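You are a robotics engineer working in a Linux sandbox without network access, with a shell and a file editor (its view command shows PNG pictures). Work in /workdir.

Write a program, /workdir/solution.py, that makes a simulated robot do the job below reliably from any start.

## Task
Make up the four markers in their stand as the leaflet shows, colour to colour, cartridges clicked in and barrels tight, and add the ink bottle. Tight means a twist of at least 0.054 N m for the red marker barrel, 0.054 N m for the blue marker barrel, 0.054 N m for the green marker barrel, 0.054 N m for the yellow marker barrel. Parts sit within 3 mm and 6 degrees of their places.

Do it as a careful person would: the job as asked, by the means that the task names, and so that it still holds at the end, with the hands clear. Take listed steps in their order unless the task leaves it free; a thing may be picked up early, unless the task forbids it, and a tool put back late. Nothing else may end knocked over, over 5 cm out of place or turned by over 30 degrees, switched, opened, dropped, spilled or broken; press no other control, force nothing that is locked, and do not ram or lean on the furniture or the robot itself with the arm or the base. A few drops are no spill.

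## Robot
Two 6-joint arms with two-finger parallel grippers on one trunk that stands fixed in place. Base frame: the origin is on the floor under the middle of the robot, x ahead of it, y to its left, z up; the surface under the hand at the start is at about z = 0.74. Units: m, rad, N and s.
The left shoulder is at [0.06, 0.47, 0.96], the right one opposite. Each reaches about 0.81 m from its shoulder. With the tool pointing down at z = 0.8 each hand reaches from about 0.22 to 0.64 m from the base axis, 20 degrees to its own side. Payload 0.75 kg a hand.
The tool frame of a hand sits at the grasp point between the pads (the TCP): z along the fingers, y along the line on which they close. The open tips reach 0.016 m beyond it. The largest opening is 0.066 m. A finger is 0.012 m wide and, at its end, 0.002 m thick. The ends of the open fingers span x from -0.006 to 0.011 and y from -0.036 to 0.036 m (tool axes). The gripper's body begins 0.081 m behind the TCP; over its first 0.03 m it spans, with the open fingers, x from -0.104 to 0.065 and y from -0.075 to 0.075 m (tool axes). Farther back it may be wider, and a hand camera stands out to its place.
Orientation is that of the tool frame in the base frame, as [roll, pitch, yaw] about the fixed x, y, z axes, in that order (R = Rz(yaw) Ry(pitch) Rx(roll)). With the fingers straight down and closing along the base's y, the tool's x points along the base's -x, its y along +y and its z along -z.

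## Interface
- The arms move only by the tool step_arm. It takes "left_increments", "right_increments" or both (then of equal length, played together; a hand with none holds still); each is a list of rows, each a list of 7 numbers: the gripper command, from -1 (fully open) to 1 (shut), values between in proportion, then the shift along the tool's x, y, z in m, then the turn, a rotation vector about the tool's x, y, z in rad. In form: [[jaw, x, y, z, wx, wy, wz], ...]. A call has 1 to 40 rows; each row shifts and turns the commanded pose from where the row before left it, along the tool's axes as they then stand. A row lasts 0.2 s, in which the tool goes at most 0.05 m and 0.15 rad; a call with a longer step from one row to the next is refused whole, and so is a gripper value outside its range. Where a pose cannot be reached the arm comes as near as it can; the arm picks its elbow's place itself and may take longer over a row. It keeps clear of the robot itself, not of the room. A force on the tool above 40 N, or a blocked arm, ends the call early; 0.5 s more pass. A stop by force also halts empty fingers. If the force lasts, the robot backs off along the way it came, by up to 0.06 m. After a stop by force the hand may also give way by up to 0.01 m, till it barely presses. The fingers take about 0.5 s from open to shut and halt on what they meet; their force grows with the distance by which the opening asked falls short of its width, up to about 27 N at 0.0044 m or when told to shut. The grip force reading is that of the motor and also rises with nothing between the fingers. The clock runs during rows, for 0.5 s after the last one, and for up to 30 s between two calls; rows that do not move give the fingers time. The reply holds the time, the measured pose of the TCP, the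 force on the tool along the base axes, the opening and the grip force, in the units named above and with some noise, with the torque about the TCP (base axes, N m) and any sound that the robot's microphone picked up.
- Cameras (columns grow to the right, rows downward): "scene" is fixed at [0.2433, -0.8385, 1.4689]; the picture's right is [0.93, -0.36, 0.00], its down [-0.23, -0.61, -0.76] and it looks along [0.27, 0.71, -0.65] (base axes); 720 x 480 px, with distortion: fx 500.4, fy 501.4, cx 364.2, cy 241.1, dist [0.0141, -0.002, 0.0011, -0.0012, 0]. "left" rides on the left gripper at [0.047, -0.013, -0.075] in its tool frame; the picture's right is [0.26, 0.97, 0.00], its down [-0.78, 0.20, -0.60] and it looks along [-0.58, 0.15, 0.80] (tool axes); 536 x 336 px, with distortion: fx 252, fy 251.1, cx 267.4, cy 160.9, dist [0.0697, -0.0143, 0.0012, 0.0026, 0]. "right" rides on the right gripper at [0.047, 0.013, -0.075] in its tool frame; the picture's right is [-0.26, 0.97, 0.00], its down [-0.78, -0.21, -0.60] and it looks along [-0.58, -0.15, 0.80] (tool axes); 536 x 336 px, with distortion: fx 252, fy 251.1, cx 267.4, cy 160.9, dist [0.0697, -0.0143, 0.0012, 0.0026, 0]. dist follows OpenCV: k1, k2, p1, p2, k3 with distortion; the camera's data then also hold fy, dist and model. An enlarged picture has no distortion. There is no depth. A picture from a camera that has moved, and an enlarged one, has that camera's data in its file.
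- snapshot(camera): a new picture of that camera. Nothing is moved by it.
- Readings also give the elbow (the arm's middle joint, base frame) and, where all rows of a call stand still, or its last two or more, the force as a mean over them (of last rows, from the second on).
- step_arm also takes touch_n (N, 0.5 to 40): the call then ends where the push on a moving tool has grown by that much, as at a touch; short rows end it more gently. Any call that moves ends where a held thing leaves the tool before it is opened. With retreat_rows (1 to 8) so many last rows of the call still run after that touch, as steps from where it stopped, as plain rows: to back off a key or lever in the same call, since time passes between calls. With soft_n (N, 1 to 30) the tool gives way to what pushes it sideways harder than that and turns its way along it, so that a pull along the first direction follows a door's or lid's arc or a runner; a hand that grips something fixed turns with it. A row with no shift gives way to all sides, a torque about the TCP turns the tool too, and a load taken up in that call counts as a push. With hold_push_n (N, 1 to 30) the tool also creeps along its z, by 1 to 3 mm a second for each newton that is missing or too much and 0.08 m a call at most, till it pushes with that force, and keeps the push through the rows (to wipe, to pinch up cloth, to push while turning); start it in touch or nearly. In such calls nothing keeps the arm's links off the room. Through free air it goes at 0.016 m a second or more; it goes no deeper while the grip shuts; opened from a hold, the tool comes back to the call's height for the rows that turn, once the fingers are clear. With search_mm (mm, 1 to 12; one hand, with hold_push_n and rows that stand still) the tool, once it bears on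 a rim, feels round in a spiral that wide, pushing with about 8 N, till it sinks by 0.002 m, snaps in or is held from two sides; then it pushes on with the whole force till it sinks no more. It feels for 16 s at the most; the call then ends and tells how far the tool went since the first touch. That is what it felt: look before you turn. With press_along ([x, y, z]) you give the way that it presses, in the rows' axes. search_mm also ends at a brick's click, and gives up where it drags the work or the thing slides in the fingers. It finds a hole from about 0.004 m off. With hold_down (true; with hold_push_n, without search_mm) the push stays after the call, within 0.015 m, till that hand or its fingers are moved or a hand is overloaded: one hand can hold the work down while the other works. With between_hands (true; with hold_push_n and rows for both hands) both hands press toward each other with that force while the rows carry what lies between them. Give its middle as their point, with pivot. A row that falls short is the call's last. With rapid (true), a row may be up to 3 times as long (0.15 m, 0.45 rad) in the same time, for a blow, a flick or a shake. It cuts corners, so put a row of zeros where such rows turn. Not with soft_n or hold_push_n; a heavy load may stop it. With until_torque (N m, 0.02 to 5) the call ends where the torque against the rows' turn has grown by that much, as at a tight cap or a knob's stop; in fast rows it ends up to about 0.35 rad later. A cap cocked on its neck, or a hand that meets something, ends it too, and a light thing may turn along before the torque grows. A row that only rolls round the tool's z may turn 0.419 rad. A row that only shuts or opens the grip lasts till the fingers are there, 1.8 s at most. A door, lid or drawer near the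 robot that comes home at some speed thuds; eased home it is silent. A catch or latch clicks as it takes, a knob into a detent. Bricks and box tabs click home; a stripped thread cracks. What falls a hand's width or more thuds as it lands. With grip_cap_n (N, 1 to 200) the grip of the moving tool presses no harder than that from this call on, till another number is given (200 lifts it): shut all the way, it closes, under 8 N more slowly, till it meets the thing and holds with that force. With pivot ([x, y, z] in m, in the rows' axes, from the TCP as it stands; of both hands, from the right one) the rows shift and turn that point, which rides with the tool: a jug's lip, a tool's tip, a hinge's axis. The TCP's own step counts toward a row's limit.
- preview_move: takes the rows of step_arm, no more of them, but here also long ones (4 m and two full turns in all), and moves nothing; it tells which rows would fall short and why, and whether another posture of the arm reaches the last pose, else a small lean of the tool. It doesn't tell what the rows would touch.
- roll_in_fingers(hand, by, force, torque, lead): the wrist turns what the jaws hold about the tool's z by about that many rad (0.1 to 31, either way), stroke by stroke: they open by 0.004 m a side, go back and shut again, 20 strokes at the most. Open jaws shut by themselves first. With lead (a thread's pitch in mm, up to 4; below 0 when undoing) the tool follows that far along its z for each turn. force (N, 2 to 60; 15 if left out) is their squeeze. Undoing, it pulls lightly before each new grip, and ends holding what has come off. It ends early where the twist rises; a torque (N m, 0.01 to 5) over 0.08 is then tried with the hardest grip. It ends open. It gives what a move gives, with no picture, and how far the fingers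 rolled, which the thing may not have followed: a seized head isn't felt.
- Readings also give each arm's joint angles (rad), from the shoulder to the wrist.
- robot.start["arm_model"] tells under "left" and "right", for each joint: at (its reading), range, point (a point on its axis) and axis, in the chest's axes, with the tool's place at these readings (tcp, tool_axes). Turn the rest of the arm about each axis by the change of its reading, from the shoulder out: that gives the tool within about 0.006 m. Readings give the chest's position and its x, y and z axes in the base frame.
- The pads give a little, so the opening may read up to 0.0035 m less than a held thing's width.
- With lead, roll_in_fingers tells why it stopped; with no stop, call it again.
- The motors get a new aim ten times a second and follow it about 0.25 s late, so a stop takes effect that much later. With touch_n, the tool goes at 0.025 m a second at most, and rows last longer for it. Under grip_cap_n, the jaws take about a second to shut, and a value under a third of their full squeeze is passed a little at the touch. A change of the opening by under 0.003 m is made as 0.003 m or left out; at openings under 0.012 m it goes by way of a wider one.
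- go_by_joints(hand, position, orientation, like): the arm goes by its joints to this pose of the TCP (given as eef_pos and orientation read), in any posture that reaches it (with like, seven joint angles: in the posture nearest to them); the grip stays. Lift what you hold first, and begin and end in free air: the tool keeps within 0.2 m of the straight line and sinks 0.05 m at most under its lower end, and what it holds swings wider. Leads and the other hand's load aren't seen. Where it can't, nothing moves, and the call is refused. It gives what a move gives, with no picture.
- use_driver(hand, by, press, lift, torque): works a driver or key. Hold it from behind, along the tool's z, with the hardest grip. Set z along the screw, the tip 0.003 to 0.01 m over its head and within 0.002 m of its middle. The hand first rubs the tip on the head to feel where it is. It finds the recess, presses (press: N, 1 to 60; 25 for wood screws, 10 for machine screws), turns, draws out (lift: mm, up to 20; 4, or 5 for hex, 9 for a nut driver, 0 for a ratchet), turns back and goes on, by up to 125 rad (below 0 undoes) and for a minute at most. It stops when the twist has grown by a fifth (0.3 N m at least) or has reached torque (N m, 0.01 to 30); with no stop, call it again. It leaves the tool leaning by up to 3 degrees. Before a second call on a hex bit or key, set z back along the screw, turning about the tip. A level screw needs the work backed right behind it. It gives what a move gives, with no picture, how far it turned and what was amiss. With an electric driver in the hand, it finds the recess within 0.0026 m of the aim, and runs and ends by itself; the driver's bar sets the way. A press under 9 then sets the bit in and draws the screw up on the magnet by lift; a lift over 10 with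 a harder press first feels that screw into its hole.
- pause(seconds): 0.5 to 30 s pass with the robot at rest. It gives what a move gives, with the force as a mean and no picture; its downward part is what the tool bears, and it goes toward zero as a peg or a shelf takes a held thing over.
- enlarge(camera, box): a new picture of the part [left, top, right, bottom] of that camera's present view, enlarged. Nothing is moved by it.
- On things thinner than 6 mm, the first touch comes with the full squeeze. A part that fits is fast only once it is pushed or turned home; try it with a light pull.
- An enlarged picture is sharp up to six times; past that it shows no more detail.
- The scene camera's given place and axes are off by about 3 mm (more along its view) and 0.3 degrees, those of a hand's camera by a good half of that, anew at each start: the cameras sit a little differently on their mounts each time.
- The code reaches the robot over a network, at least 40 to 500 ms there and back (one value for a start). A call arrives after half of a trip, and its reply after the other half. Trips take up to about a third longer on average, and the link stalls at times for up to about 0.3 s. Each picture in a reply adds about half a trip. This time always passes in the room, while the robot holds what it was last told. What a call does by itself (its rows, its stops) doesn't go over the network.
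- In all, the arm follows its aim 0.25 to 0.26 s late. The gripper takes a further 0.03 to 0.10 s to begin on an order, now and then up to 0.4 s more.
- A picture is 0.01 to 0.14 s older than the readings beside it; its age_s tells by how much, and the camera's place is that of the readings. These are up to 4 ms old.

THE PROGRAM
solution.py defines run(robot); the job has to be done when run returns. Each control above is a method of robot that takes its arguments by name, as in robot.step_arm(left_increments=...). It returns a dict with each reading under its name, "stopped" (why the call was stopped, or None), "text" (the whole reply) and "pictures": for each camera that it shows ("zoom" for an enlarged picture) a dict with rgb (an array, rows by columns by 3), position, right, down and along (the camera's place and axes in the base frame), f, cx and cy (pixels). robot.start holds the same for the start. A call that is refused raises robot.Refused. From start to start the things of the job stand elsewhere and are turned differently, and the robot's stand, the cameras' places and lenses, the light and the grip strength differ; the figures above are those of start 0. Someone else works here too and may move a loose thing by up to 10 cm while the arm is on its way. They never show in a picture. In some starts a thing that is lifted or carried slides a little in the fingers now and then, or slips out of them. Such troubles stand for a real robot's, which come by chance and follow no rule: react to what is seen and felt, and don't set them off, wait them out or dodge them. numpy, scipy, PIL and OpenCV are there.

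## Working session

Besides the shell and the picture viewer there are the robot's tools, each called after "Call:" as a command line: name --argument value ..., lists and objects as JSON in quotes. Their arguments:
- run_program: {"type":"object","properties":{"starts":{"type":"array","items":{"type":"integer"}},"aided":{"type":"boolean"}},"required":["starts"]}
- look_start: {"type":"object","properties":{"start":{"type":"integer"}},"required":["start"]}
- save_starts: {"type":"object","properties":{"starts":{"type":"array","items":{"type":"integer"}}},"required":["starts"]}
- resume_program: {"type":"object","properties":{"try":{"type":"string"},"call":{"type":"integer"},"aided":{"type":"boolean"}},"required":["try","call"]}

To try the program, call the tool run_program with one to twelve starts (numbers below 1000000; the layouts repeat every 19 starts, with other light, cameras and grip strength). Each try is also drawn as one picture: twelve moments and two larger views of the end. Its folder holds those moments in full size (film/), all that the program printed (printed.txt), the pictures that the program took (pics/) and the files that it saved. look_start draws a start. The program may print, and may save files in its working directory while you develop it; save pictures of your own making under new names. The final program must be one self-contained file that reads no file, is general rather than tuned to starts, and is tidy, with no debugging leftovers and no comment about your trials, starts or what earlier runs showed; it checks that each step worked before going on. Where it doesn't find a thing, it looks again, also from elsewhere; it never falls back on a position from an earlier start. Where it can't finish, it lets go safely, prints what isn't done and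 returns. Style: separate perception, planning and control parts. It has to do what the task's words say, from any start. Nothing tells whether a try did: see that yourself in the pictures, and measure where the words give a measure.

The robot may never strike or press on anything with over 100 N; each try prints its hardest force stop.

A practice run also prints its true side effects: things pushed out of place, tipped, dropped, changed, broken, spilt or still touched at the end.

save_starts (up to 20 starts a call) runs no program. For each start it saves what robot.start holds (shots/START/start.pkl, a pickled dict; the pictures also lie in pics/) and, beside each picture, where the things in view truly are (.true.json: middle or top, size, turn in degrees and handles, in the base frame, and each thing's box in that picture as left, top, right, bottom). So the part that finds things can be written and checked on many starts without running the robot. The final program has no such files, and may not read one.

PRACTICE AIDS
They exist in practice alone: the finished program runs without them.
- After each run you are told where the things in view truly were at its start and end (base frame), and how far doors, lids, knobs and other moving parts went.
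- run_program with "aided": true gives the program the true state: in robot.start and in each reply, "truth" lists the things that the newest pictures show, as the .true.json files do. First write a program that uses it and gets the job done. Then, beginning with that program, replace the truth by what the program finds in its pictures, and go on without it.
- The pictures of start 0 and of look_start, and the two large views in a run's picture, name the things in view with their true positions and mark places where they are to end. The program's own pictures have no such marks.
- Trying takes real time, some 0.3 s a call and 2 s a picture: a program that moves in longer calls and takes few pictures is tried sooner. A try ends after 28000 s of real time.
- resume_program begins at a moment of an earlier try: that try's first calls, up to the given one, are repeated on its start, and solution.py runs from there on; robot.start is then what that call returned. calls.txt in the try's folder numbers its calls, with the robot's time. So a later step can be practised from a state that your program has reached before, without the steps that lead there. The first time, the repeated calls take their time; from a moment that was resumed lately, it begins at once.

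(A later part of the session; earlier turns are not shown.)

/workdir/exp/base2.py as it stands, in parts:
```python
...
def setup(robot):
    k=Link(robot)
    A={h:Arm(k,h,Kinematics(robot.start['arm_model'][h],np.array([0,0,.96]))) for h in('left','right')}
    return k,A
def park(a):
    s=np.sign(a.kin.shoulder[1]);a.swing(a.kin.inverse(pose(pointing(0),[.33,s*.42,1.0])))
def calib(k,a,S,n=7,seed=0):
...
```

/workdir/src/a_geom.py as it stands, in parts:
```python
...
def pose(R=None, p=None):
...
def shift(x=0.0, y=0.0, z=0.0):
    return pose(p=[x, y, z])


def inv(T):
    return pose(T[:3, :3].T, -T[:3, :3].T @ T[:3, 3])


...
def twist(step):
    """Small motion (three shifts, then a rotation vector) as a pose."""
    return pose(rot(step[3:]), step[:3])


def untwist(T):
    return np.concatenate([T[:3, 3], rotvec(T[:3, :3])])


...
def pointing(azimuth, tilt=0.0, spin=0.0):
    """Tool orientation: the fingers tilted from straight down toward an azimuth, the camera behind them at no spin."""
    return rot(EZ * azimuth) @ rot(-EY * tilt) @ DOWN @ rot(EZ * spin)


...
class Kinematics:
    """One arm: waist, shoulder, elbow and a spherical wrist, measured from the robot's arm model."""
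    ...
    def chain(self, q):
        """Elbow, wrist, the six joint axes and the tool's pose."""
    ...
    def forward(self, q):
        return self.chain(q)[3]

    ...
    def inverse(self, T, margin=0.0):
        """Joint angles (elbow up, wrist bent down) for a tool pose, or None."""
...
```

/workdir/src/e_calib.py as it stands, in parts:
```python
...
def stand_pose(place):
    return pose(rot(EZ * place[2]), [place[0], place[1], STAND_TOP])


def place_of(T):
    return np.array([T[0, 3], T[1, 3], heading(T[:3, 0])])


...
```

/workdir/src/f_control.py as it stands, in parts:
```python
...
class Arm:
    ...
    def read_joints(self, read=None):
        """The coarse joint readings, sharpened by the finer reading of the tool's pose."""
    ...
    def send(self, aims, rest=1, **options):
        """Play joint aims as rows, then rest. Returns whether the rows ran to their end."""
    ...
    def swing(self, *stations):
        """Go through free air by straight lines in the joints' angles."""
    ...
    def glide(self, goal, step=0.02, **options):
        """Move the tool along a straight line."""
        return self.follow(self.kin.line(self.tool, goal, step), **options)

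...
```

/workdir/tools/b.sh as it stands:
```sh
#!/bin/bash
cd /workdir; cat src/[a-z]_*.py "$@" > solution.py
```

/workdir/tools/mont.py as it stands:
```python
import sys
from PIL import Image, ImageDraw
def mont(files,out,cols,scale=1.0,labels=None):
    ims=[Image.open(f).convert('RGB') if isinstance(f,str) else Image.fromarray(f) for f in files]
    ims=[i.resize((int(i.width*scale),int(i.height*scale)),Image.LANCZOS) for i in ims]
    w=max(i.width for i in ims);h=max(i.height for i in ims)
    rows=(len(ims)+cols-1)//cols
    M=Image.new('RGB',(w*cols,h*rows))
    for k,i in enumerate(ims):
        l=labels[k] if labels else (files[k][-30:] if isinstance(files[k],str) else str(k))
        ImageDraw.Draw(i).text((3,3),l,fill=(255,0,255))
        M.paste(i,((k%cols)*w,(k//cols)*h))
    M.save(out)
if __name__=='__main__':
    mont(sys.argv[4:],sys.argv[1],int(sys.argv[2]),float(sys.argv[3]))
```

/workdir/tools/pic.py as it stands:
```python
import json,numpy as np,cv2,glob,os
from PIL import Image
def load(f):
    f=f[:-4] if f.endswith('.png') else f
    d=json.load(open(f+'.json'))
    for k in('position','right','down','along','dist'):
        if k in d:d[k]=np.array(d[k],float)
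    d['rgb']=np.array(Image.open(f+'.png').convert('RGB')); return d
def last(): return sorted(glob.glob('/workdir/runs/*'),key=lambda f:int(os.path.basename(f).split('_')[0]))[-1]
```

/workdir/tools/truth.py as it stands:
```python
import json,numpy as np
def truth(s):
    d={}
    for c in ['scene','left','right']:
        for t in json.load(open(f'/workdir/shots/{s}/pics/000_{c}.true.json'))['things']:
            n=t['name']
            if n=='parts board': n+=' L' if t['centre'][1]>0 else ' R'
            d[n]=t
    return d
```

View /workdir/runs/010_start0/film.png

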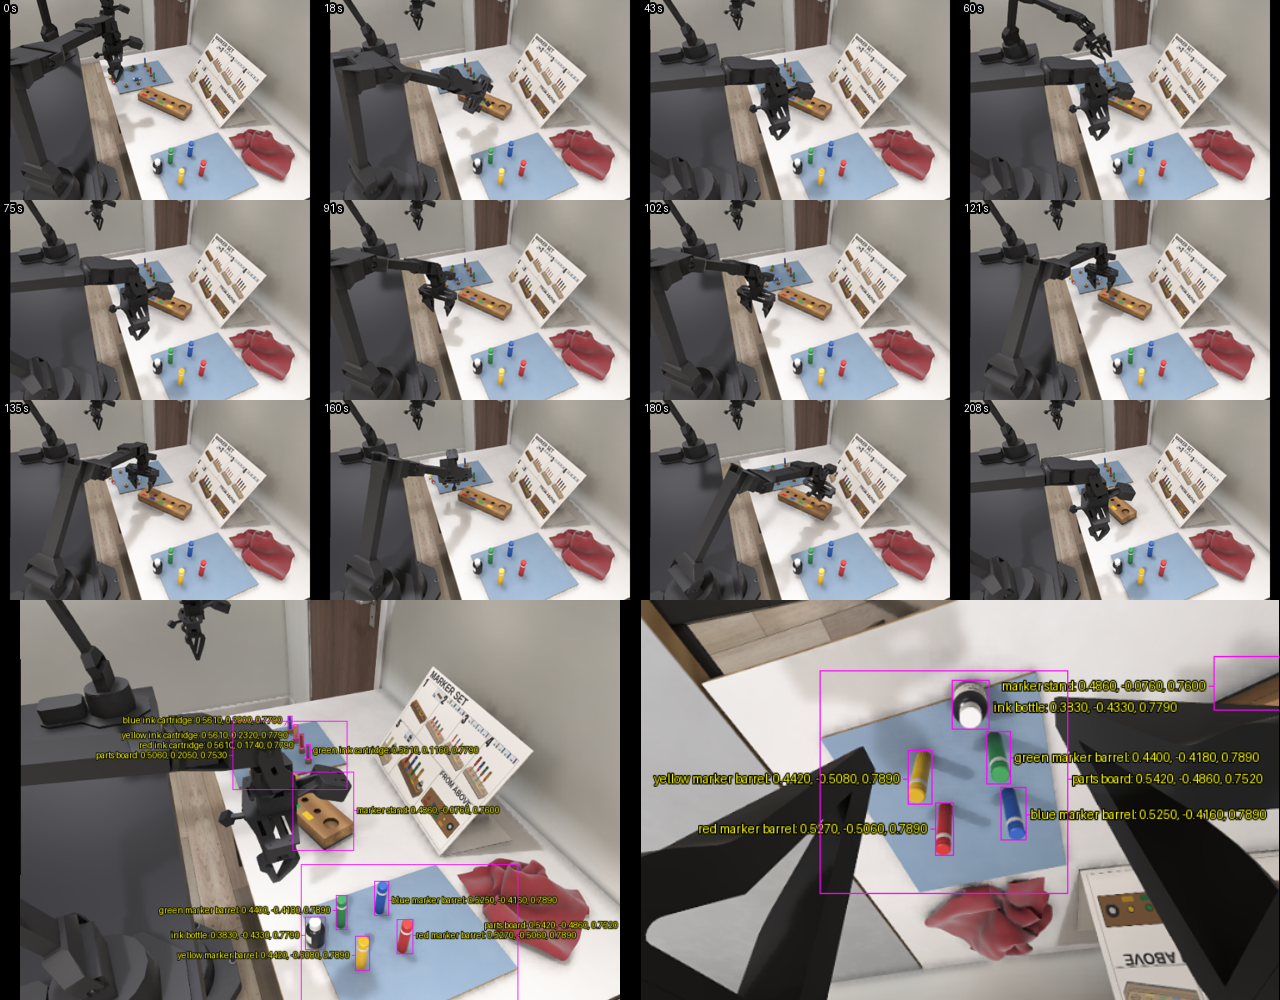

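```bash
cd /workdir; cat > exp/e8.py <<'E'
def run(robot):
    k,A=setup(robot);L,R=A['left'],A['right']
    t=k.truth['marker stand'];S=stand_pose([*t['centre'][:2],np.radians(t['yaw'])])
    park(L);G=calib(k,R,S,22);park(R);G2=calib(k,L,S,22)
    pickle.dump((robot.start['arm_model'],robot.start['chest position'],place_of(S),[[(s.read_joints,s.seen,s.whiten) for s in g] for g in(G2,G)]),open('d.pkl','wb'))
E
tools/b.sh exp/base2.py exp/e8.py
```

```text
(no output)
```

Call:
run_program --starts '[0,2,10]' --aided true

```text
start 0: the program ran to its end; ended at 147 s after 93 calls; force stops 0; side effects: none; picture: runs/011_start0/film.png
truly, at the start (base frame, m): marker stand middle [0.543, -0.091, 0.76], turned -55.0 degrees; red nib unit middle [0.335, 0.198, 0.748], turned 1.0 degrees; blue nib unit middle [0.473, 0.161, 0.756], turned -107.0 degrees; green nib unit middle [0.474, 0.299, 0.756], turned 130.0 degrees; yellow nib unit middle [0.331, 0.254, 0.748], turned -17.0 degrees; ink bottle middle [0.383, -0.433, 0.779], turned -154.0 degrees; red ink cartridge middle [0.561, 0.174, 0.779], turned -90.0 degrees; red marker barrel middle [0.527, -0.506, 0.789], turned -89.0 degrees; blue ink cartridge middle [0.561, 0.29, 0.779], turned -90.0 degrees; blue marker barrel middle [0.525, -0.416, 0.789], turned -89.0 degrees; green ink cartridge middle [0.561, 0.116, 0.779], turned -90.0 degrees; green marker barrel middle [0.44, -0.418, 0.789], turned -89.0 degrees; yellow ink cartridge middle [0.561, 0.232, 0.779], turned -90.0 degrees; yellow marker barrel middle [0.442, -0.508, 0.789], turned -89.0 degrees; parts board middle [0.506, 0.205, 0.753], turned -90.0 degrees
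truly, at the end (base frame, m): marker stand middle [0.543, -0.091, 0.76], turned -55.0 degrees; ink bottle middle [0.383, -0.433, 0.779], turned -154.0 degrees; red ink cartridge middle [0.561, 0.174, 0.779], turned -90.0 degrees; red marker barrel middle [0.527, -0.506, 0.789], turned -89.0 degrees; blue ink cartridge middle [0.561, 0.29, 0.779], turned -90.0 degrees; blue marker barrel middle [0.525, -0.416, 0.789], turned -89.0 degrees; green ink cartridge middle [0.561, 0.116, 0.779], turned -90.0 degrees; green marker barrel middle [0.44, -0.418, 0.789], turned -89.0 degrees; yellow ink cartridge middle [0.561, 0.232, 0.779], turned -90.0 degrees; yellow marker barrel middle [0.442, -0.508, 0.789], turned -89.0 degrees; parts board middle [0.506, 0.205, 0.753], turned -90.0 degrees; parts board middle [0.542, -0.486, 0.752], turned -89.0 degrees; marker set leaflet middle [0.836, -0.132, 0.873], turned -95.0 degrees
right 1456 mount [ 1.7  1.  -2.6 -0.1 -0.3 -0. ] white [221.66 213.08 212.12]
left 355 mount [-1.9  0.4  0.4  0.   0.2 -0.3] white [234.62 223.28 207.74]

start 2: the program ran to its end; ended at 141 s after 92 calls; force stops 0; side effects: none; picture: runs/011_start2/film.png
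truly, at the start (base frame, m): marker stand middle [0.412, 0.002, 0.76], turned -51.0 degrees; red nib unit middle [0.398, 0.31, 0.756], turned 87.0 degrees; blue nib unit middle [0.345, 0.276, 0.756], turned -128.0 degrees; green nib unit middle [0.281, 0.271, 0.756], turned -118.0 degrees; yellow nib unit middle [0.39, 0.265, 0.756], turned 153.0 degrees; ink bottle middle [0.479, -0.289, 0.779], turned 120.0 degrees; red ink cartridge middle [0.459, 0.263, 0.779], turned -91.0 degrees; red marker barrel middle [0.417, -0.368, 0.789], turned -91.0 degrees; blue ink cartridge middle [0.462, 0.379, 0.779], turned -91.0 degrees; blue marker barrel middle [0.418, -0.278, 0.789], turned -91.0 degrees; green ink cartridge middle [0.457, 0.205, 0.779], turned -91.0 degrees; green marker barrel middle [0.334, -0.276, 0.789], turned -91.0 degrees; yellow ink cartridge middle [0.46, 0.321, 0.779], turned -91.0 degrees; yellow marker barrel middle [0.332, -0.366, 0.789], turned -91.0 degrees; parts board middle [0.405, 0.296, 0.753], turned -91.0 degrees; parts board middle [0.432, -0.348, 0.752], turned -91.0 degrees
truly, at the end (base frame, m): marker stand middle [0.412, 0.002, 0.76], turned -51.0 degrees; red nib unit middle [0.398, 0.31, 0.756], turned 87.0 degrees; blue nib unit middle [0.345, 0.276, 0.756], turned -128.0 degrees; green nib unit middle [0.281, 0.271, 0.756], turned -118.0 degrees; yellow nib unit middle [0.39, 0.265, 0.756], turned 153.0 degrees; ink bottle middle [0.479, -0.289, 0.779], turned 120.0 degrees; red ink cartridge middle [0.459, 0.263, 0.779], turned -91.0 degrees; red marker barrel middle [0.417, -0.368, 0.789], turned -91.0 degrees; blue ink cartridge middle [0.462, 0.379, 0.779], turned -91.0 degrees; blue marker barrel middle [0.418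, -0.278, 0.789], turned -91.0 degrees; green ink cartridge middle [0.457, 0.205, 0.779], turned -91.0 degrees; green marker barrel middle [0.334, -0.276, 0.789], turned -91.0 degrees; yellow ink cartridge middle [0.46, 0.321, 0.779], turned -91.0 degrees; yellow marker barrel middle [0.332, -0.366, 0.789], turned -91.0 degrees; parts board middle [0.432, -0.348, 0.752], turned -91.0 degrees; marker set leaflet middle [0.695, 0.033, 0.873], turned -92.0 degrees
right 1997 mount [ 2.2  0.2 -0.3 -0.  -0.2  0.2] white [205.26 202.84 212.72]
left 2051 mount [-0.4 -1.9 -0.4 -0.1  0.1  0.1] white [216.14 192.09 190.72]

start 10: the program ran to its end; ended at 164 s after 92 calls; force stops 0; side effects: none; picture: runs/011_start10/film.png
truly, at the start (base frame, m): marker stand middle [0.405, -0.015, 0.76], turned 66.0 degrees; red nib unit middle [0.401, 0.368, 0.756], turned -37.0 degrees; blue nib unit middle [0.393, 0.308, 0.756], turned -4.0 degrees; green nib unit middle [0.356, 0.247, 0.756], turned 108.0 degrees; yellow nib unit middle [0.354, 0.305, 0.756], turned 102.0 degrees; ink bottle middle [0.313, -0.446, 0.779], turned -9.0 degrees; red ink cartridge middle [0.511, 0.255, 0.779], turned -90.0 degrees; red marker barrel middle [0.442, -0.407, 0.789], turned -83.0 degrees; blue ink cartridge middle [0.512, 0.371, 0.779], turned -90.0 degrees; blue marker barrel middle [0.43, -0.318, 0.789], turned -83.0 degrees; green ink cartridge middle [0.51, 0.197, 0.779], turned -90.0 degrees; green marker barrel middle [0.346, -0.329, 0.789], turned -83.0 degrees; yellow ink cartridge middle [0.511, 0.313, 0.779], turned -90.0 degrees; yellow marker barrel middle [0.358, -0.418, 0.789], turned -83.0 degrees; parts board middle [0.456, 0.286, 0.753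], turned -90.0 degrees; parts board middle [0.454, -0.385, 0.752], turned -83.0 degrees
truly, at the end (base frame, m): marker stand middle [0.405, -0.015, 0.76], turned 66.0 degrees; red nib unit middle [0.401, 0.368, 0.756], turned -37.0 degrees; blue nib unit middle [0.393, 0.308, 0.756], turned -4.0 degrees; green nib unit middle [0.356, 0.247, 0.756], turned 108.0 degrees; yellow nib unit middle [0.354, 0.305, 0.756], turned 102.0 degrees; ink bottle middle [0.313, -0.446, 0.779], turned -9.0 degrees; red ink cartridge middle [0.511, 0.255, 0.779], turned -90.0 degrees; red marker barrel middle [0.442, -0.407, 0.789], turned -83.0 degrees; blue ink cartridge middle [0.512, 0.371, 0.779], turned -90.0 degrees; blue marker barrel middle [0.43, -0.318, 0.789], turned -83.0 degrees; green marker barrel middle [0.346, -0.329, 0.789], turned -83.0 degrees; yellow ink cartridge middle [0.511, 0.313, 0.779], turned -90.0 degrees; yellow marker barrel middle [0.358, -0.418, 0.789], turned -83.0 degrees; parts board middle [0.454, -0.385, 0.752], turned -83.0 degrees
right 2127 mount [ 0.3  0.6 -0.3 -0.  -0.1 -0.1] white [199.98 193.56 183.2 ]
left 1965 mount [-1.1 -2.2 -2.6 -0.   0.2  0.1] white [231.74 212.06 201.51]
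```

```bash
cd /workdir; cat > tools/an8.py <<'E'
exec(open('/workdir/tools/dev.py').read())
def taus(kin,q):
    e,w,ax,T=kin.chain(q);t=T[:3,3]
    ms=[(.934,kin.shoulder+.69*(e-kin.shoulder),1),(.58,(e+w)/2,2),(.8,w+.4*(t-w),4)]
    return np.array([sum(m*np.cross(p-[kin.shoulder,kin.shoulder,e,w,w,w][j],[0,0,-9.81])@ax[j] for m,p,l in ms if l>=j) for j in range(6)])
MODELS={'zero':[],'+mount':['m'],'+flex':['f'],'+gain':['g'],'+base':['b'],'+len':['l'],'+mount+flex':['m','f'],'+mount+base':['m','b'],'+sin':['s']}
SIZE=dict(m=(6,[.001]*3+[.005]*3),f=(6,[.005]*6),g=(6,[.03]*6),b=(6,[.005]*3+[.02]*3),l=(3,[.005]*3),s=(12,[.02]*12))
for s in(0,2,10):
    M,chest,P,GG=pickle.load(open(f'runs/011_start{s}/d.pkl','rb'))
    for h,G in zip(('left','right'),GG):
        kin=Kinematics(M[h],np.array(chest));L0=(kin.upper,kin.fore,kin.hand);TA=[taus(kin,g[0]) for g in G]
        print(s,h,len(G),chest,np.round(L0,4),kin.shoulder)
        for name,parts in MODELS.items():
            def res(x,raw=False):
                e=x[:6];S=stand_pose(P+x[6:9]);k=9;p={}
                for n in parts: p[n]=x[k:k+SIZE[n][0]];k+=SIZE[n][0]
                kin.upper,kin.fore,kin.hand=np.array(L0)+p.get('l',0)
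                out=[]
                for (q,seen,W),ta in zip(G,TA):
                    qq=q+e+p.get('f',0)*ta+p.get('g',0)*(q-[.7,.3,1.5,0,1.2,0])
                    if 's' in p: qq=qq+p['s'][:6]*np.sin(q)+p['s'][6:]*np.cos(q)
                    T=kin.forward(qq)
                    if 'b' in p: T=pose(p=kin.shoulder)@twist(p['b'])@pose(p=-kin.shoulder)@T
                    if 'm' in p: T=T@twist(p['m'])
                    r=untwist(inv(T@seen)@S);out.append(r if raw else W@r)
                if raw: return np.array(out),p
                return np.concatenate(out+[e/.05,x[6:9]/[.0003,.0003,.005]]+[p[n]/SIZE[n][1] for n in parts])
            r=least_squares(res,np.zeros(9+sum(SIZE[n][0] for n in parts)),x_scale=.01,max_nfev=8)
            R,p=res(r.x,True)
            print(f'   {name:12s} cost {r.cost:6.1f} rms',(np.sqrt((R**2).mean(0))*[1000,1000,1000,57.3,57.3,57.3]).round(2),'e',np.degrees(r.x[:6]).round(1),{n:(v*1000).round(1).tolist() for n,v in p.items()} if name in('+flex','+mount','+gain') else '')
E
python3 tools/an8.py
```

```text
0 left 22 [0.0002, 0.0001, 0.96] [0.3059 0.3    0.1997] [0.0602 0.4701 0.96  ]
   zero         cost   45.1 rms [0.75 0.44 0.96 0.41 0.32 0.08] e [-1.1 -0.3  0.   2.9  0.8  1.1] 
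   +mount       cost   38.5 rms [0.72 0.43 0.94 0.49 0.29 0.08] e [-1.1 -0.3  0.1  2.9  0.8  0.7] {'m': [0.0, 0.7, 0.1, 0.1, 0.6, -0.1]}
   +flex        cost   43.6 rms [0.75 0.45 0.95 0.42 0.32 0.08] e [-1.1 -0.5  0.   2.9  0.7  1.1] {'f': [0.0, 0.5, 0.5, -0.6, 0.0, 0.0]}
   +gain        cost   43.1 rms [0.72 0.46 0.95 0.43 0.32 0.08] e [-1.1 -0.3  0.1  2.9  0.7  1.1] {'g': [-0.4, 0.7, -1.6, 0.3, -2.1, -0.3]}
   +base        cost   30.9 rms [0.72 0.46 0.95 0.41 0.28 0.08] e [-0.3  0.4 -0.2  2.8  0.8  1. ] 
   +len         cost   39.1 rms [0.73 0.47 0.97 0.42 0.28 0.08] e [-1.1 -0.1 -0.2  2.9  0.7  1. ] 
   +mount+flex  cost   37.2 rms [0.72 0.4  0.94 0.48 0.29 0.09] e [-1.1 -0.6  0.   2.9  0.7  0.7] 
   +mount+base  cost   20.8 rms [0.71 0.43 0.93 0.35 0.23 0.07] e [-0.7  0.5 -0.2  2.8  0.7  0.4] 
   +sin         cost   42.1 rms [0.73 0.48 0.94 0.43 0.31 0.1 ] e [-1.2 -0.1  0.1  2.6  0.8  1.1] 
0 right 22 [0.0002, 0.0001, 0.96] [0.3059 0.3    0.1997] [ 0.0602 -0.4699  0.96  ]
   zero         cost  142.1 rms [1.22 1.17 1.24 0.51 0.28 0.14] e [ 0.  -0.4  0.3  1.5 -1.9  1.1] 
   +mount       cost   97.8 rms [0.7  0.9  1.08 0.42 0.24 0.17] e [-0.   0.2 -0.2  1.5 -1.7  0.9] {'m': [1.1, -0.2, -3.4, -1.4, -1.4, 0.2]}
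   +flex        cost   86.5 rms [1.23 0.85 0.74 0.46 0.29 0.13] e [ 0.  -1.5  0.8  1.4 -2.   1. ] {'f': [-0.0, 2.0, -0.1, 9.7, -5.9, 0.0]}
   +gain        cost   49.8 rms [0.72 0.82 0.6  0.42 0.22 0.15] e [ 0.  -0.9  0.7  1.4 -1.6  0.9] {'g': [10.6, 11.9, 2.5, -2.8, 5.1, 0.4]}
   +base        cost   38.0 rms [0.76 0.75 0.72 0.55 0.22 0.12] e [-0.3  0.2 -0.5  1.4 -1.9  1. ] 
   +len         cost   68.4 rms [1.13 1.01 0.8  0.52 0.23 0.14] e [ 0.   0.2 -0.3  1.4 -2.   1. ] 
   +mount+flex  cost   53.1 rms [0.63 0.74 0.63 0.44 0.17 0.14] e [ 0.  -1.1 -0.2  1.4 -1.9  0.9] 
   +mount+base  cost   20.3 rms [0.43 0.45 0.67 0.53 0.17 0.13] e [-0.4  0.5 -0.6  1.4 -1.9  0.6] 
   +sin         cost   44.0 rms [0.69 0.76 0.66 0.41 0.2  0.13] e [-0.2 -1.2  1.1  1.1 -2.   0.9] 
2 left 22 [0.0001, 0.0001, 0.96] [0.3059 0.3    0.1997] [0.0601 0.4701 0.96  ]
   zero         cost   81.3 rms [0.87 0.53 1.02 0.53 0.32 0.19] e [-0.2 -0.2  0.1 -0.9  1.4 -3. ] 
   +mount       cost   70.4 rms [0.75 0.56 1.05 0.54 0.34 0.15] e [-0.2 -0.4  0.3 -0.9  1.3 -3. ] {'m': [-0.1, 0.4, 1.3, 2.5, 0.8, 0.5]}
   +flex        cost   51.1 rms [0.78 0.57 0.83 0.51 0.37 0.17] e [-0.2  0.5  0.1 -0.9  1.4 -3. ] {'f': [-0.0, -1.1, -1.4, -10.4, -2.2, 0.0]}
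   +gain        cost   44.2 rms [0.71 0.53 0.8  0.5  0.38 0.19] e [-0.2  0.1 -0.2 -0.9  1.4 -3. ] {'g': [-0.5, -1.9, 3.9, 6.0, 2.2, -0.8]}
   +base        cost   25.1 rms [0.65 0.73 0.87 0.42 0.28 0.17] e [-0.1 -0.3  0.6 -0.9  1.3 -3.1] 
   +len         cost   32.3 rms [0.63 0.47 0.78 0.52 0.29 0.18] e [-0.2 -0.6  0.6 -0.9  1.4 -3. ] 
   +mount+flex  cost   47.5 rms [0.75 0.58 0.83 0.52 0.32 0.13] e [-0.2  0.5  0.1 -0.9  1.4 -3. ] 
   +mount+base  cost   19.8 rms [0.57 0.63 0.83 0.43 0.22 0.15] e [-0.1  0.   0.5 -0.9  1.3 -3.1] 
   +sin         cost   40.2 rms [0.69 0.47 0.83 0.5  0.38 0.22] e [-0.5  0.4 -0.4 -0.9  1.3 -3. ] 
2 right 22 [0.0001, 0.0001, 0.96] [0.3059 0.3    0.1997] [ 0.0601 -0.4699  0.96  ]
   zero         cost   80.2 rms [1.08 1.13 0.77 0.53 0.35 0.14] e [ 1.1  0.5 -0.5 -3.3  0.4 -1.6] 
   +mount       cost   32.8 rms [0.59 0.58 0.79 0.57 0.24 0.12] e [ 1.1  0.4 -0.5 -3.3  0.3 -2.2] {'m': [1.1, -0.8, 0.4, 0.1, 0.7, -0.4]}
   +flex        cost   74.7 rms [1.04 1.11 0.91 0.55 0.35 0.14] e [ 1.1  0.8 -0.4 -3.3  0.4 -1.6] {'f': [-0.0, -0.5, -1.7, -3.0, -2.8, 0.0]}
   +gain        cost   67.8 rms [0.93 0.92 0.84 0.53 0.33 0.16] e [ 1.1  0.6 -0.8 -3.3  0.6 -1.6] {'g': [1.7, 5.1, 6.8, 2.3, 3.5, 0.1]}
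   +base        cost   54.9 rms [1.   1.07 0.81 0.56 0.26 0.12] e [ 1.3  0.4 -0.3 -3.2  0.4 -1.3] 
   +len         cost   53.3 rms [0.91 0.81 0.72 0.45 0.32 0.14] e [ 1.1  0.4 -0.3 -3.3  0.4 -1.6] 
   +mount+flex  cost   30.7 rms [0.55 0.58 0.82 0.55 0.22 0.12] e [ 1.1  0.6 -0.5 -3.3  0.4 -2.2] 
   +mount+base  cost   22.9 rms [0.58 0.51 0.81 0.45 0.21 0.11] e [ 1.   0.6 -0.4 -3.2  0.4 -1.9] 
   +sin         cost   65.8 rms [0.95 0.91 0.81 0.54 0.34 0.16] e [ 1.3  1.5 -1.2 -3.4  0.6 -1.6] 
10 left 22 [0.0001, -0.0001, 0.96] [0.3059 0.2999 0.1997] [0.0601 0.4699 0.96  ]
   zero         cost   20.2 rms [0.69 0.69 1.14 0.34 0.36 0.2 ] e [ 0.1 -0.1  0.2 -0.4 -0.2 -1.7] 
   +mount       cost   18.8 rms [0.71 0.66 1.15 0.33 0.36 0.2 ] e [ 0.1 -0.1  0.1 -0.4 -0.2 -1.7] {'m': [0.2, -0.1, -0.1, -0.7, 0.0, 0.3]}
   +flex        cost   19.9 rms [0.69 0.68 1.13 0.34 0.36 0.2 ] e [ 0.1 -0.2  0.2 -0.4 -0.2 -1.7] {'f': [-0.0, 0.2, -0.2, -0.2, 0.1, 0.0]}
   +gain        cost   18.5 rms [0.7  0.64 1.21 0.35 0.35 0.2 ] e [ 0.1 -0.2  0.1 -0.4 -0.1 -1.7] {'g': [2.0, 3.4, 2.0, 1.1, 0.7, 0.1]}
   +base        cost   18.0 rms [0.72 0.68 1.11 0.35 0.32 0.2 ] e [ 0.2  0.1  0.1 -0.4 -0.2 -1.7] 
   +len         cost   19.9 rms [0.69 0.67 1.13 0.34 0.36 0.2 ] e [ 0.1 -0.1  0.2 -0.4 -0.2 -1.7] 
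   +mount+flex  cost   18.3 rms [0.71 0.66 1.13 0.33 0.36 0.2 ] e [ 0.1 -0.3  0.1 -0.4 -0.2 -1.7] 
   +mount+base  cost   15.9 rms [0.73 0.65 1.12 0.32 0.31 0.19] e [ 0.1  0.1  0.1 -0.4 -0.2 -1.9] 
   +sin         cost   18.2 rms [0.68 0.69 1.17 0.36 0.35 0.2 ] e [ 0.3 -0.   0.  -0.4 -0.1 -1.7] 
10 right 22 [0.0001, -0.0001, 0.96] [0.3058 0.2999 0.1997] [ 0.0601 -0.4701  0.96  ]
   zero         cost   75.1 rms [0.91 0.61 1.27 0.61 0.32 0.15] e [-1.1 -0.1  0.1  1.6  2.2 -2.5] 
   +mount       cost   50.5 rms [0.82 0.47 1.22 0.52 0.32 0.14] e [-1.1 -0.3  0.2  1.6  2.1 -2.9] {'m': [-0.1, -1.2, 1.3, -0.5, 0.2, -0.5]}
   +flex        cost   61.5 rms [0.95 0.58 1.06 0.61 0.34 0.15] e [-1.1  0.3 -0.3  1.6  2.2 -2.5] {'f': [0.0, -0.7, 1.3, -7.6, -3.4, 0.0]}
   +gain        cost   59.2 rms [0.94 0.62 1.1  0.61 0.36 0.16] e [-1.1  0.1 -0.   1.6  2.1 -2.4] {'g': [-2.2, -3.7, -0.5, 3.6, -0.5, -0.2]}
   +base        cost   33.9 rms [0.82 0.61 1.1  0.42 0.34 0.15] e [-0.3  0.3  0.3  1.7  2.1 -2.3] 
   +len         cost   59.6 rms [0.91 0.7  1.2  0.62 0.32 0.15] e [-1.1 -0.3  0.3  1.6  2.2 -2.5] 
   +mount+flex  cost   41.0 rms [0.87 0.46 1.05 0.51 0.33 0.15] e [-1.1  0.3 -0.   1.6  2.2 -2.9] 
   +mount+base  cost   24.6 rms [0.79 0.56 1.06 0.42 0.31 0.14] e [-0.6  0.3  0.3  1.7  2.1 -2.6] 
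   +sin         cost   57.6 rms [0.92 0.6  1.05 0.6  0.36 0.16] e [-1.3  0.8 -0.3  1.8  2.4 -2.5] 
```

```bash
cd /workdir; cat > exp/e9.py <<'E'
def run(robot):
    k,A=setup(robot);L,R=A['left'],A['right'];park(L)
    R.swing(R.kin.inverse(pose(pointing(.8),[.44,-.08,.88])))
    def rd(): return R.read_joints()*1000
    q0=rd();o=[]
    for i in range(8): R.send([],1);o.append(rd()-q0)
    print('rest',np.array(o).T.round(1))
    for j in range(6):
        e=np.eye(6)[j];R.send([R.aim-e*(.05 if j==1 else .02)],2);q0=rd();o=[];st=.004 if j==1 else .002
        for i in range(14): R.send([R.aim+e*st],1);o.append(rd()-q0)
        o=np.array(o);print(j,st,o[:,j].round(1),'others',np.abs(np.delete(o,j,1)).max(0).round(1))
E
tools/b.sh exp/base2.py exp/e9.py
```

```text
(no output)
```

Call:
run_program --starts '[4]' --aided true

```text
start 4: the program ran to its end; ended at 126 s after 102 calls; force stops 0; side effects: none; picture: runs/012_start4/film.png
truly, at the start (base frame, m): marker stand middle [0.481, -0.139, 0.76], turned 172.0 degrees; red nib unit middle [0.334, 0.166, 0.756], turned 162.0 degrees; blue nib unit middle [0.376, 0.27, 0.756], turned -18.0 degrees; green nib unit middle [0.414, 0.246, 0.756], turned -81.0 degrees; ink bottle middle [0.455, -0.525, 0.779], turned 77.0 degrees; red ink cartridge middle [0.514, 0.179, 0.779], turned -85.0 degrees; red marker barrel middle [0.457, -0.462, 0.789], turned -82.0 degrees; blue ink cartridge middle [0.504, 0.295, 0.779], turned -85.0 degrees; blue marker barrel middle [0.445, -0.373, 0.789], turned -82.0 degrees; green ink cartridge middle [0.519, 0.122, 0.779], turned -85.0 degrees; green marker barrel middle [0.361, -0.384, 0.789], turned -82.0 degrees; yellow ink cartridge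 middle [0.509, 0.237, 0.779], turned -85.0 degrees; yellow marker barrel middle [0.373, -0.473, 0.789], turned -82.0 degrees; parts board middle [0.457, 0.205, 0.753], turned -85.0 degrees; parts board middle [0.469, -0.44, 0.752], turned -82.0 degrees
truly, at the end (base frame, m): marker stand middle [0.481, -0.139, 0.76], turned 172.0 degrees; red nib unit middle [0.334, 0.166, 0.756], turned 162.0 degrees; blue nib unit middle [0.376, 0.27, 0.756], turned -18.0 degrees; green nib unit middle [0.414, 0.246, 0.756], turned -81.0 degrees; yellow nib unit middle [0.27, 0.215, 0.748], turned 172.0 degrees; ink bottle middle [0.455, -0.525, 0.779], turned 77.0 degrees; red ink cartridge middle [0.514, 0.179, 0.779], turned -85.0 degrees; red marker barrel middle [0.457, -0.462, 0.789], turned -82.0 degrees; blue ink cartridge middle [0.504, 0.295, 0.779], turned -85.0 degrees; blue marker barrel middle [0.445, -0.373, 0.789], turned -82.0 degrees; green ink cartridge middle [0.519, 0.122, 0.779], turned -85.0 degrees; green marker barrel middle [0.361, -0.384, 0.789], turned -82.0 degrees; yellow ink cartridge middle [0.509, 0.237, 0.779], turned -85.0 degrees; yellow marker barrel middle [0.373, -0.473, 0.789], turned -82.0 degrees; parts board middle [0.457, 0.205, 0.753], turned -85.0 degrees; marker set leaflet middle [0.767, -0.068, 0.873], turned -91.0 degrees
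rest [[ 0.1  0.1  0.3  0.3  0.4  0.5  0.5  0.7]
 [ 0.4  0.8  0.5  0.9  0.9  1.2  1.4  1.8]
 [-1.3 -2.2 -2.  -2.4 -2.2 -2.4 -2.8 -3.1]
 [ 0.   0.  -0.3 -0.3 -0.3 -0.2 -0.2 -0.6]
 [-0.7 -0.6 -1.7 -1.9 -2.7 -2.8 -2.9 -2.7]
 [ 0.1  0.1 -1.3 -1.3 -1.2 -1.1 -1.1 -1. ]]
0 0.002 [ 0.   1.5  4.   5.1  8.7 10.2 12.  14.1 14.3 14.4 18.5 20.7 22.8 24.9] others [4.1 4.4 4.  1.5 6.5]
1 0.004 [-1.1 -1.3 -1.6 -2.1 -2.2 -2.5 -2.4 -2.2 -1.6 -1.1  1.3  5.9  7.4 11. ] others [0.6 2.4 1.8 2.7 1.9]
2 0.002 [-1.5 -1.4 -1.7 -0.8 -1.  -1.3  1.5  1.5  2.1  7.9  8.8 17.7 19.1 19.4] others [0.7 7.2 2.2 4.5 1.2]
3 0.002 [-0.   0.   2.3  2.3  2.3  5.2  7.4 10.2 12.6 16.5 16.6 17.8 21.5 21.5] others [1.5 3.4 3.6 1.5 0.9]
4 0.002 [-1.5 -1.7 -3.1  0.3  1.   0.9  1.5  1.4  1.2  2.4  2.2  2.9 13.7 14.4] others [1.  1.2 5.  6.1 1.3]
5 0.002 [-0.8  0.1 -0.3 -0.8 -0.9 -0.  -0.1  3.8  3.6  3.6  3.4 11.3 11.4 11.4] others [1.1 1.3 5.7 3.9 5.4]
```

```bash
cd /workdir; cat > exp/e9.py <<'E'
def run(robot):
    k,A=setup(robot);L,R=A['left'],A['right'];park(L)
    R.swing(R.kin.inverse(pose(pointing(.8),[.44,-.08,.88])))
    def rd(): return R.read_joints()*1000
    w=np.eye(6)[5]*.04
    for j in range(6):
        e=np.eye(6)[j];R.send([R.aim-e*(.05 if j==1 else .02)],2);R.send([R.aim+w,R.aim],1);q0=rd();o=[];st=.004 if j==1 else .002
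        for i in range(14): R.send([R.aim+e*st+w,R.aim+e*st],1);o.append(rd()-q0)
        o=np.array(o);print(j,st,o[:,j].round(1),'others',np.abs(np.delete(o,j,1)).max(0).round(1))
    q0=rd();o=[]
    for i in range(8): R.send([],1);o.append(rd()-q0)
    print('rest',np.array(o).T.round(1))
    g=pose(pointing(.8),[.44,-.08,.86]);R.glide(g);a0=R.aim.copy();R.glide(shift(z=.02)@g);a1=R.aim.copy();R.send([a0],1);p0=R.tool
    for i in range(8):
        d=R.kin.inverse(shift(x=.0005*i)@R.kin.forward(a0))-a0
        R.send([a1+d],0);R.send([a1+d+(a0-a1)*f for f in(.5,1)],1);print(i*.5,((R.tool-p0)[:3,3]*1000).round(1))
E
tools/b.sh exp/base2.py exp/e9.py
```

```text
(no output)
```

Call:
run_program --starts '[4]' --aided true

```text
start 4: the program ran to its end; ended at 174 s after 127 calls; force stops 0; side effects: none; picture: runs/013_start4/film.png
truly, at the start (base frame, m): marker stand middle [0.481, -0.139, 0.76], turned 172.0 degrees; red nib unit middle [0.334, 0.166, 0.756], turned 162.0 degrees; blue nib unit middle [0.376, 0.27, 0.756], turned -18.0 degrees; green nib unit middle [0.414, 0.246, 0.756], turned -81.0 degrees; ink bottle middle [0.455, -0.525, 0.779], turned 77.0 degrees; red ink cartridge middle [0.514, 0.179, 0.779], turned -85.0 degrees; red marker barrel middle [0.457, -0.462, 0.789], turned -82.0 degrees; blue ink cartridge middle [0.504, 0.295, 0.779], turned -85.0 degrees; blue marker barrel middle [0.445, -0.373, 0.789], turned -82.0 degrees; green ink cartridge middle [0.519, 0.122, 0.779], turned -85.0 degrees; green marker barrel middle [0.361, -0.384, 0.789], turned -82.0 degrees; yellow ink cartridge middle [0.509, 0.237, 0.779], turned -85.0 degrees; yellow marker barrel middle [0.373, -0.473, 0.789], turned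 -82.0 degrees; parts board middle [0.457, 0.205, 0.753], turned -85.0 degrees; parts board middle [0.469, -0.44, 0.752], turned -82.0 degrees
truly, at the end (base frame, m): marker stand middle [0.481, -0.139, 0.76], turned 172.0 degrees; red nib unit middle [0.334, 0.166, 0.756], turned 162.0 degrees; blue nib unit middle [0.376, 0.27, 0.756], turned -18.0 degrees; green nib unit middle [0.414, 0.246, 0.756], turned -81.0 degrees; yellow nib unit middle [0.27, 0.215, 0.748], turned 172.0 degrees; ink bottle middle [0.455, -0.525, 0.779], turned 77.0 degrees; red ink cartridge middle [0.514, 0.179, 0.779], turned -85.0 degrees; red marker barrel middle [0.457, -0.462, 0.789], turned -82.0 degrees; blue ink cartridge middle [0.504, 0.295, 0.779], turned -85.0 degrees; blue marker barrel middle [0.445, -0.373, 0.789], turned -82.0 degrees; green ink cartridge middle [0.519, 0.122, 0.779], turned -85.0 degrees; green marker barrel middle [0.361, -0.384, 0.789], turned -82.0 degrees; yellow ink cartridge middle [0.509, 0.237, 0.779], turned -85.0 degrees; yellow marker barrel middle [0.373, -0.473, 0.789], turned -82.0 degrees; parts board middle [0.457, 0.205, 0.753], turned -85.0 degrees; marker set leaflet middle [0.767, -0.068, 0.873], turned -91.0 degrees
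0 0.002 [-0.9  0.6  3.8  6.2  7.8  9.8 11.9 14.2 16.8 19.  20.2 21.7 23.  25.5] others [5.8 8.2 3.1 4.5 8.8]
1 0.004 [-1.2 -2.2 -2.4 -2.8 -3.2 -3.4 -3.3 -3.4 -2.8  0.6  2.9  7.8 11.6 18.3] others [0.5 6.7 5.3 6.  5.7]
2 0.002 [ 1.1  8.9  9.2 13.1 11.7 12.5 14.3 14.9 22.  23.4 22.9 22.9 24.5 25.1] others [1.1 3.7 3.8 9.3 6. ]
3 0.002 [-0.7 -2.6  3.   3.1  5.1  7.1 10.3 10.4 13.5 15.4 20.7 20.6 22.8 25.8] others [1.1 2.9 4.6 5.3 6. ]
4 0.002 [-0.2  5.4  5.1  1.2  8.4  8.3  8.1 15.7 12.9 16.8 15.2 22.  20.  22.4] others [0.4 1.6 3.1 2.1 3.9]
5 0.002 [ 1.7  3.9  9.  12.9 12.4 11.7 15.2 18.6 16.3 18.4 23.3 21.5 30.4 32.6] others [1.2 0.9 2.5 3.2 1.8]
rest [[-0.2 -0.2 -0.1 -0.1  0.   0.   0.   0. ]
 [ 0.2  0.1  0.2  0.1  0.2  0.2  0.2  0.3]
 [ 0.1  0.6  0.9  1.3  1.6  1.6  1.1  0.6]
 [ 1.8  1.8  1.9  1.9  1.9  1.8  1.8  1.8]
 [ 0.5  0.4  0.3 -0.2 -0.3 -0.3 -0.2  0.3]
 [-2.2 -2.2 -2.2 -2.2 -2.1 -4.1 -4.1 -4.1]]
0.0 [1.3 0.7 1.2]
0.5 [ 1.1 -0.1  1.5]
1.0 [1.  0.5 2.5]
1.5 [2.2 0.2 3.1]
2.0 [2.4 0.8 6. ]
2.5 [4.9 1.8 7. ]
3.0 [3.8 1.4 6. ]
3.5 [4.  0.2 2.8]
```

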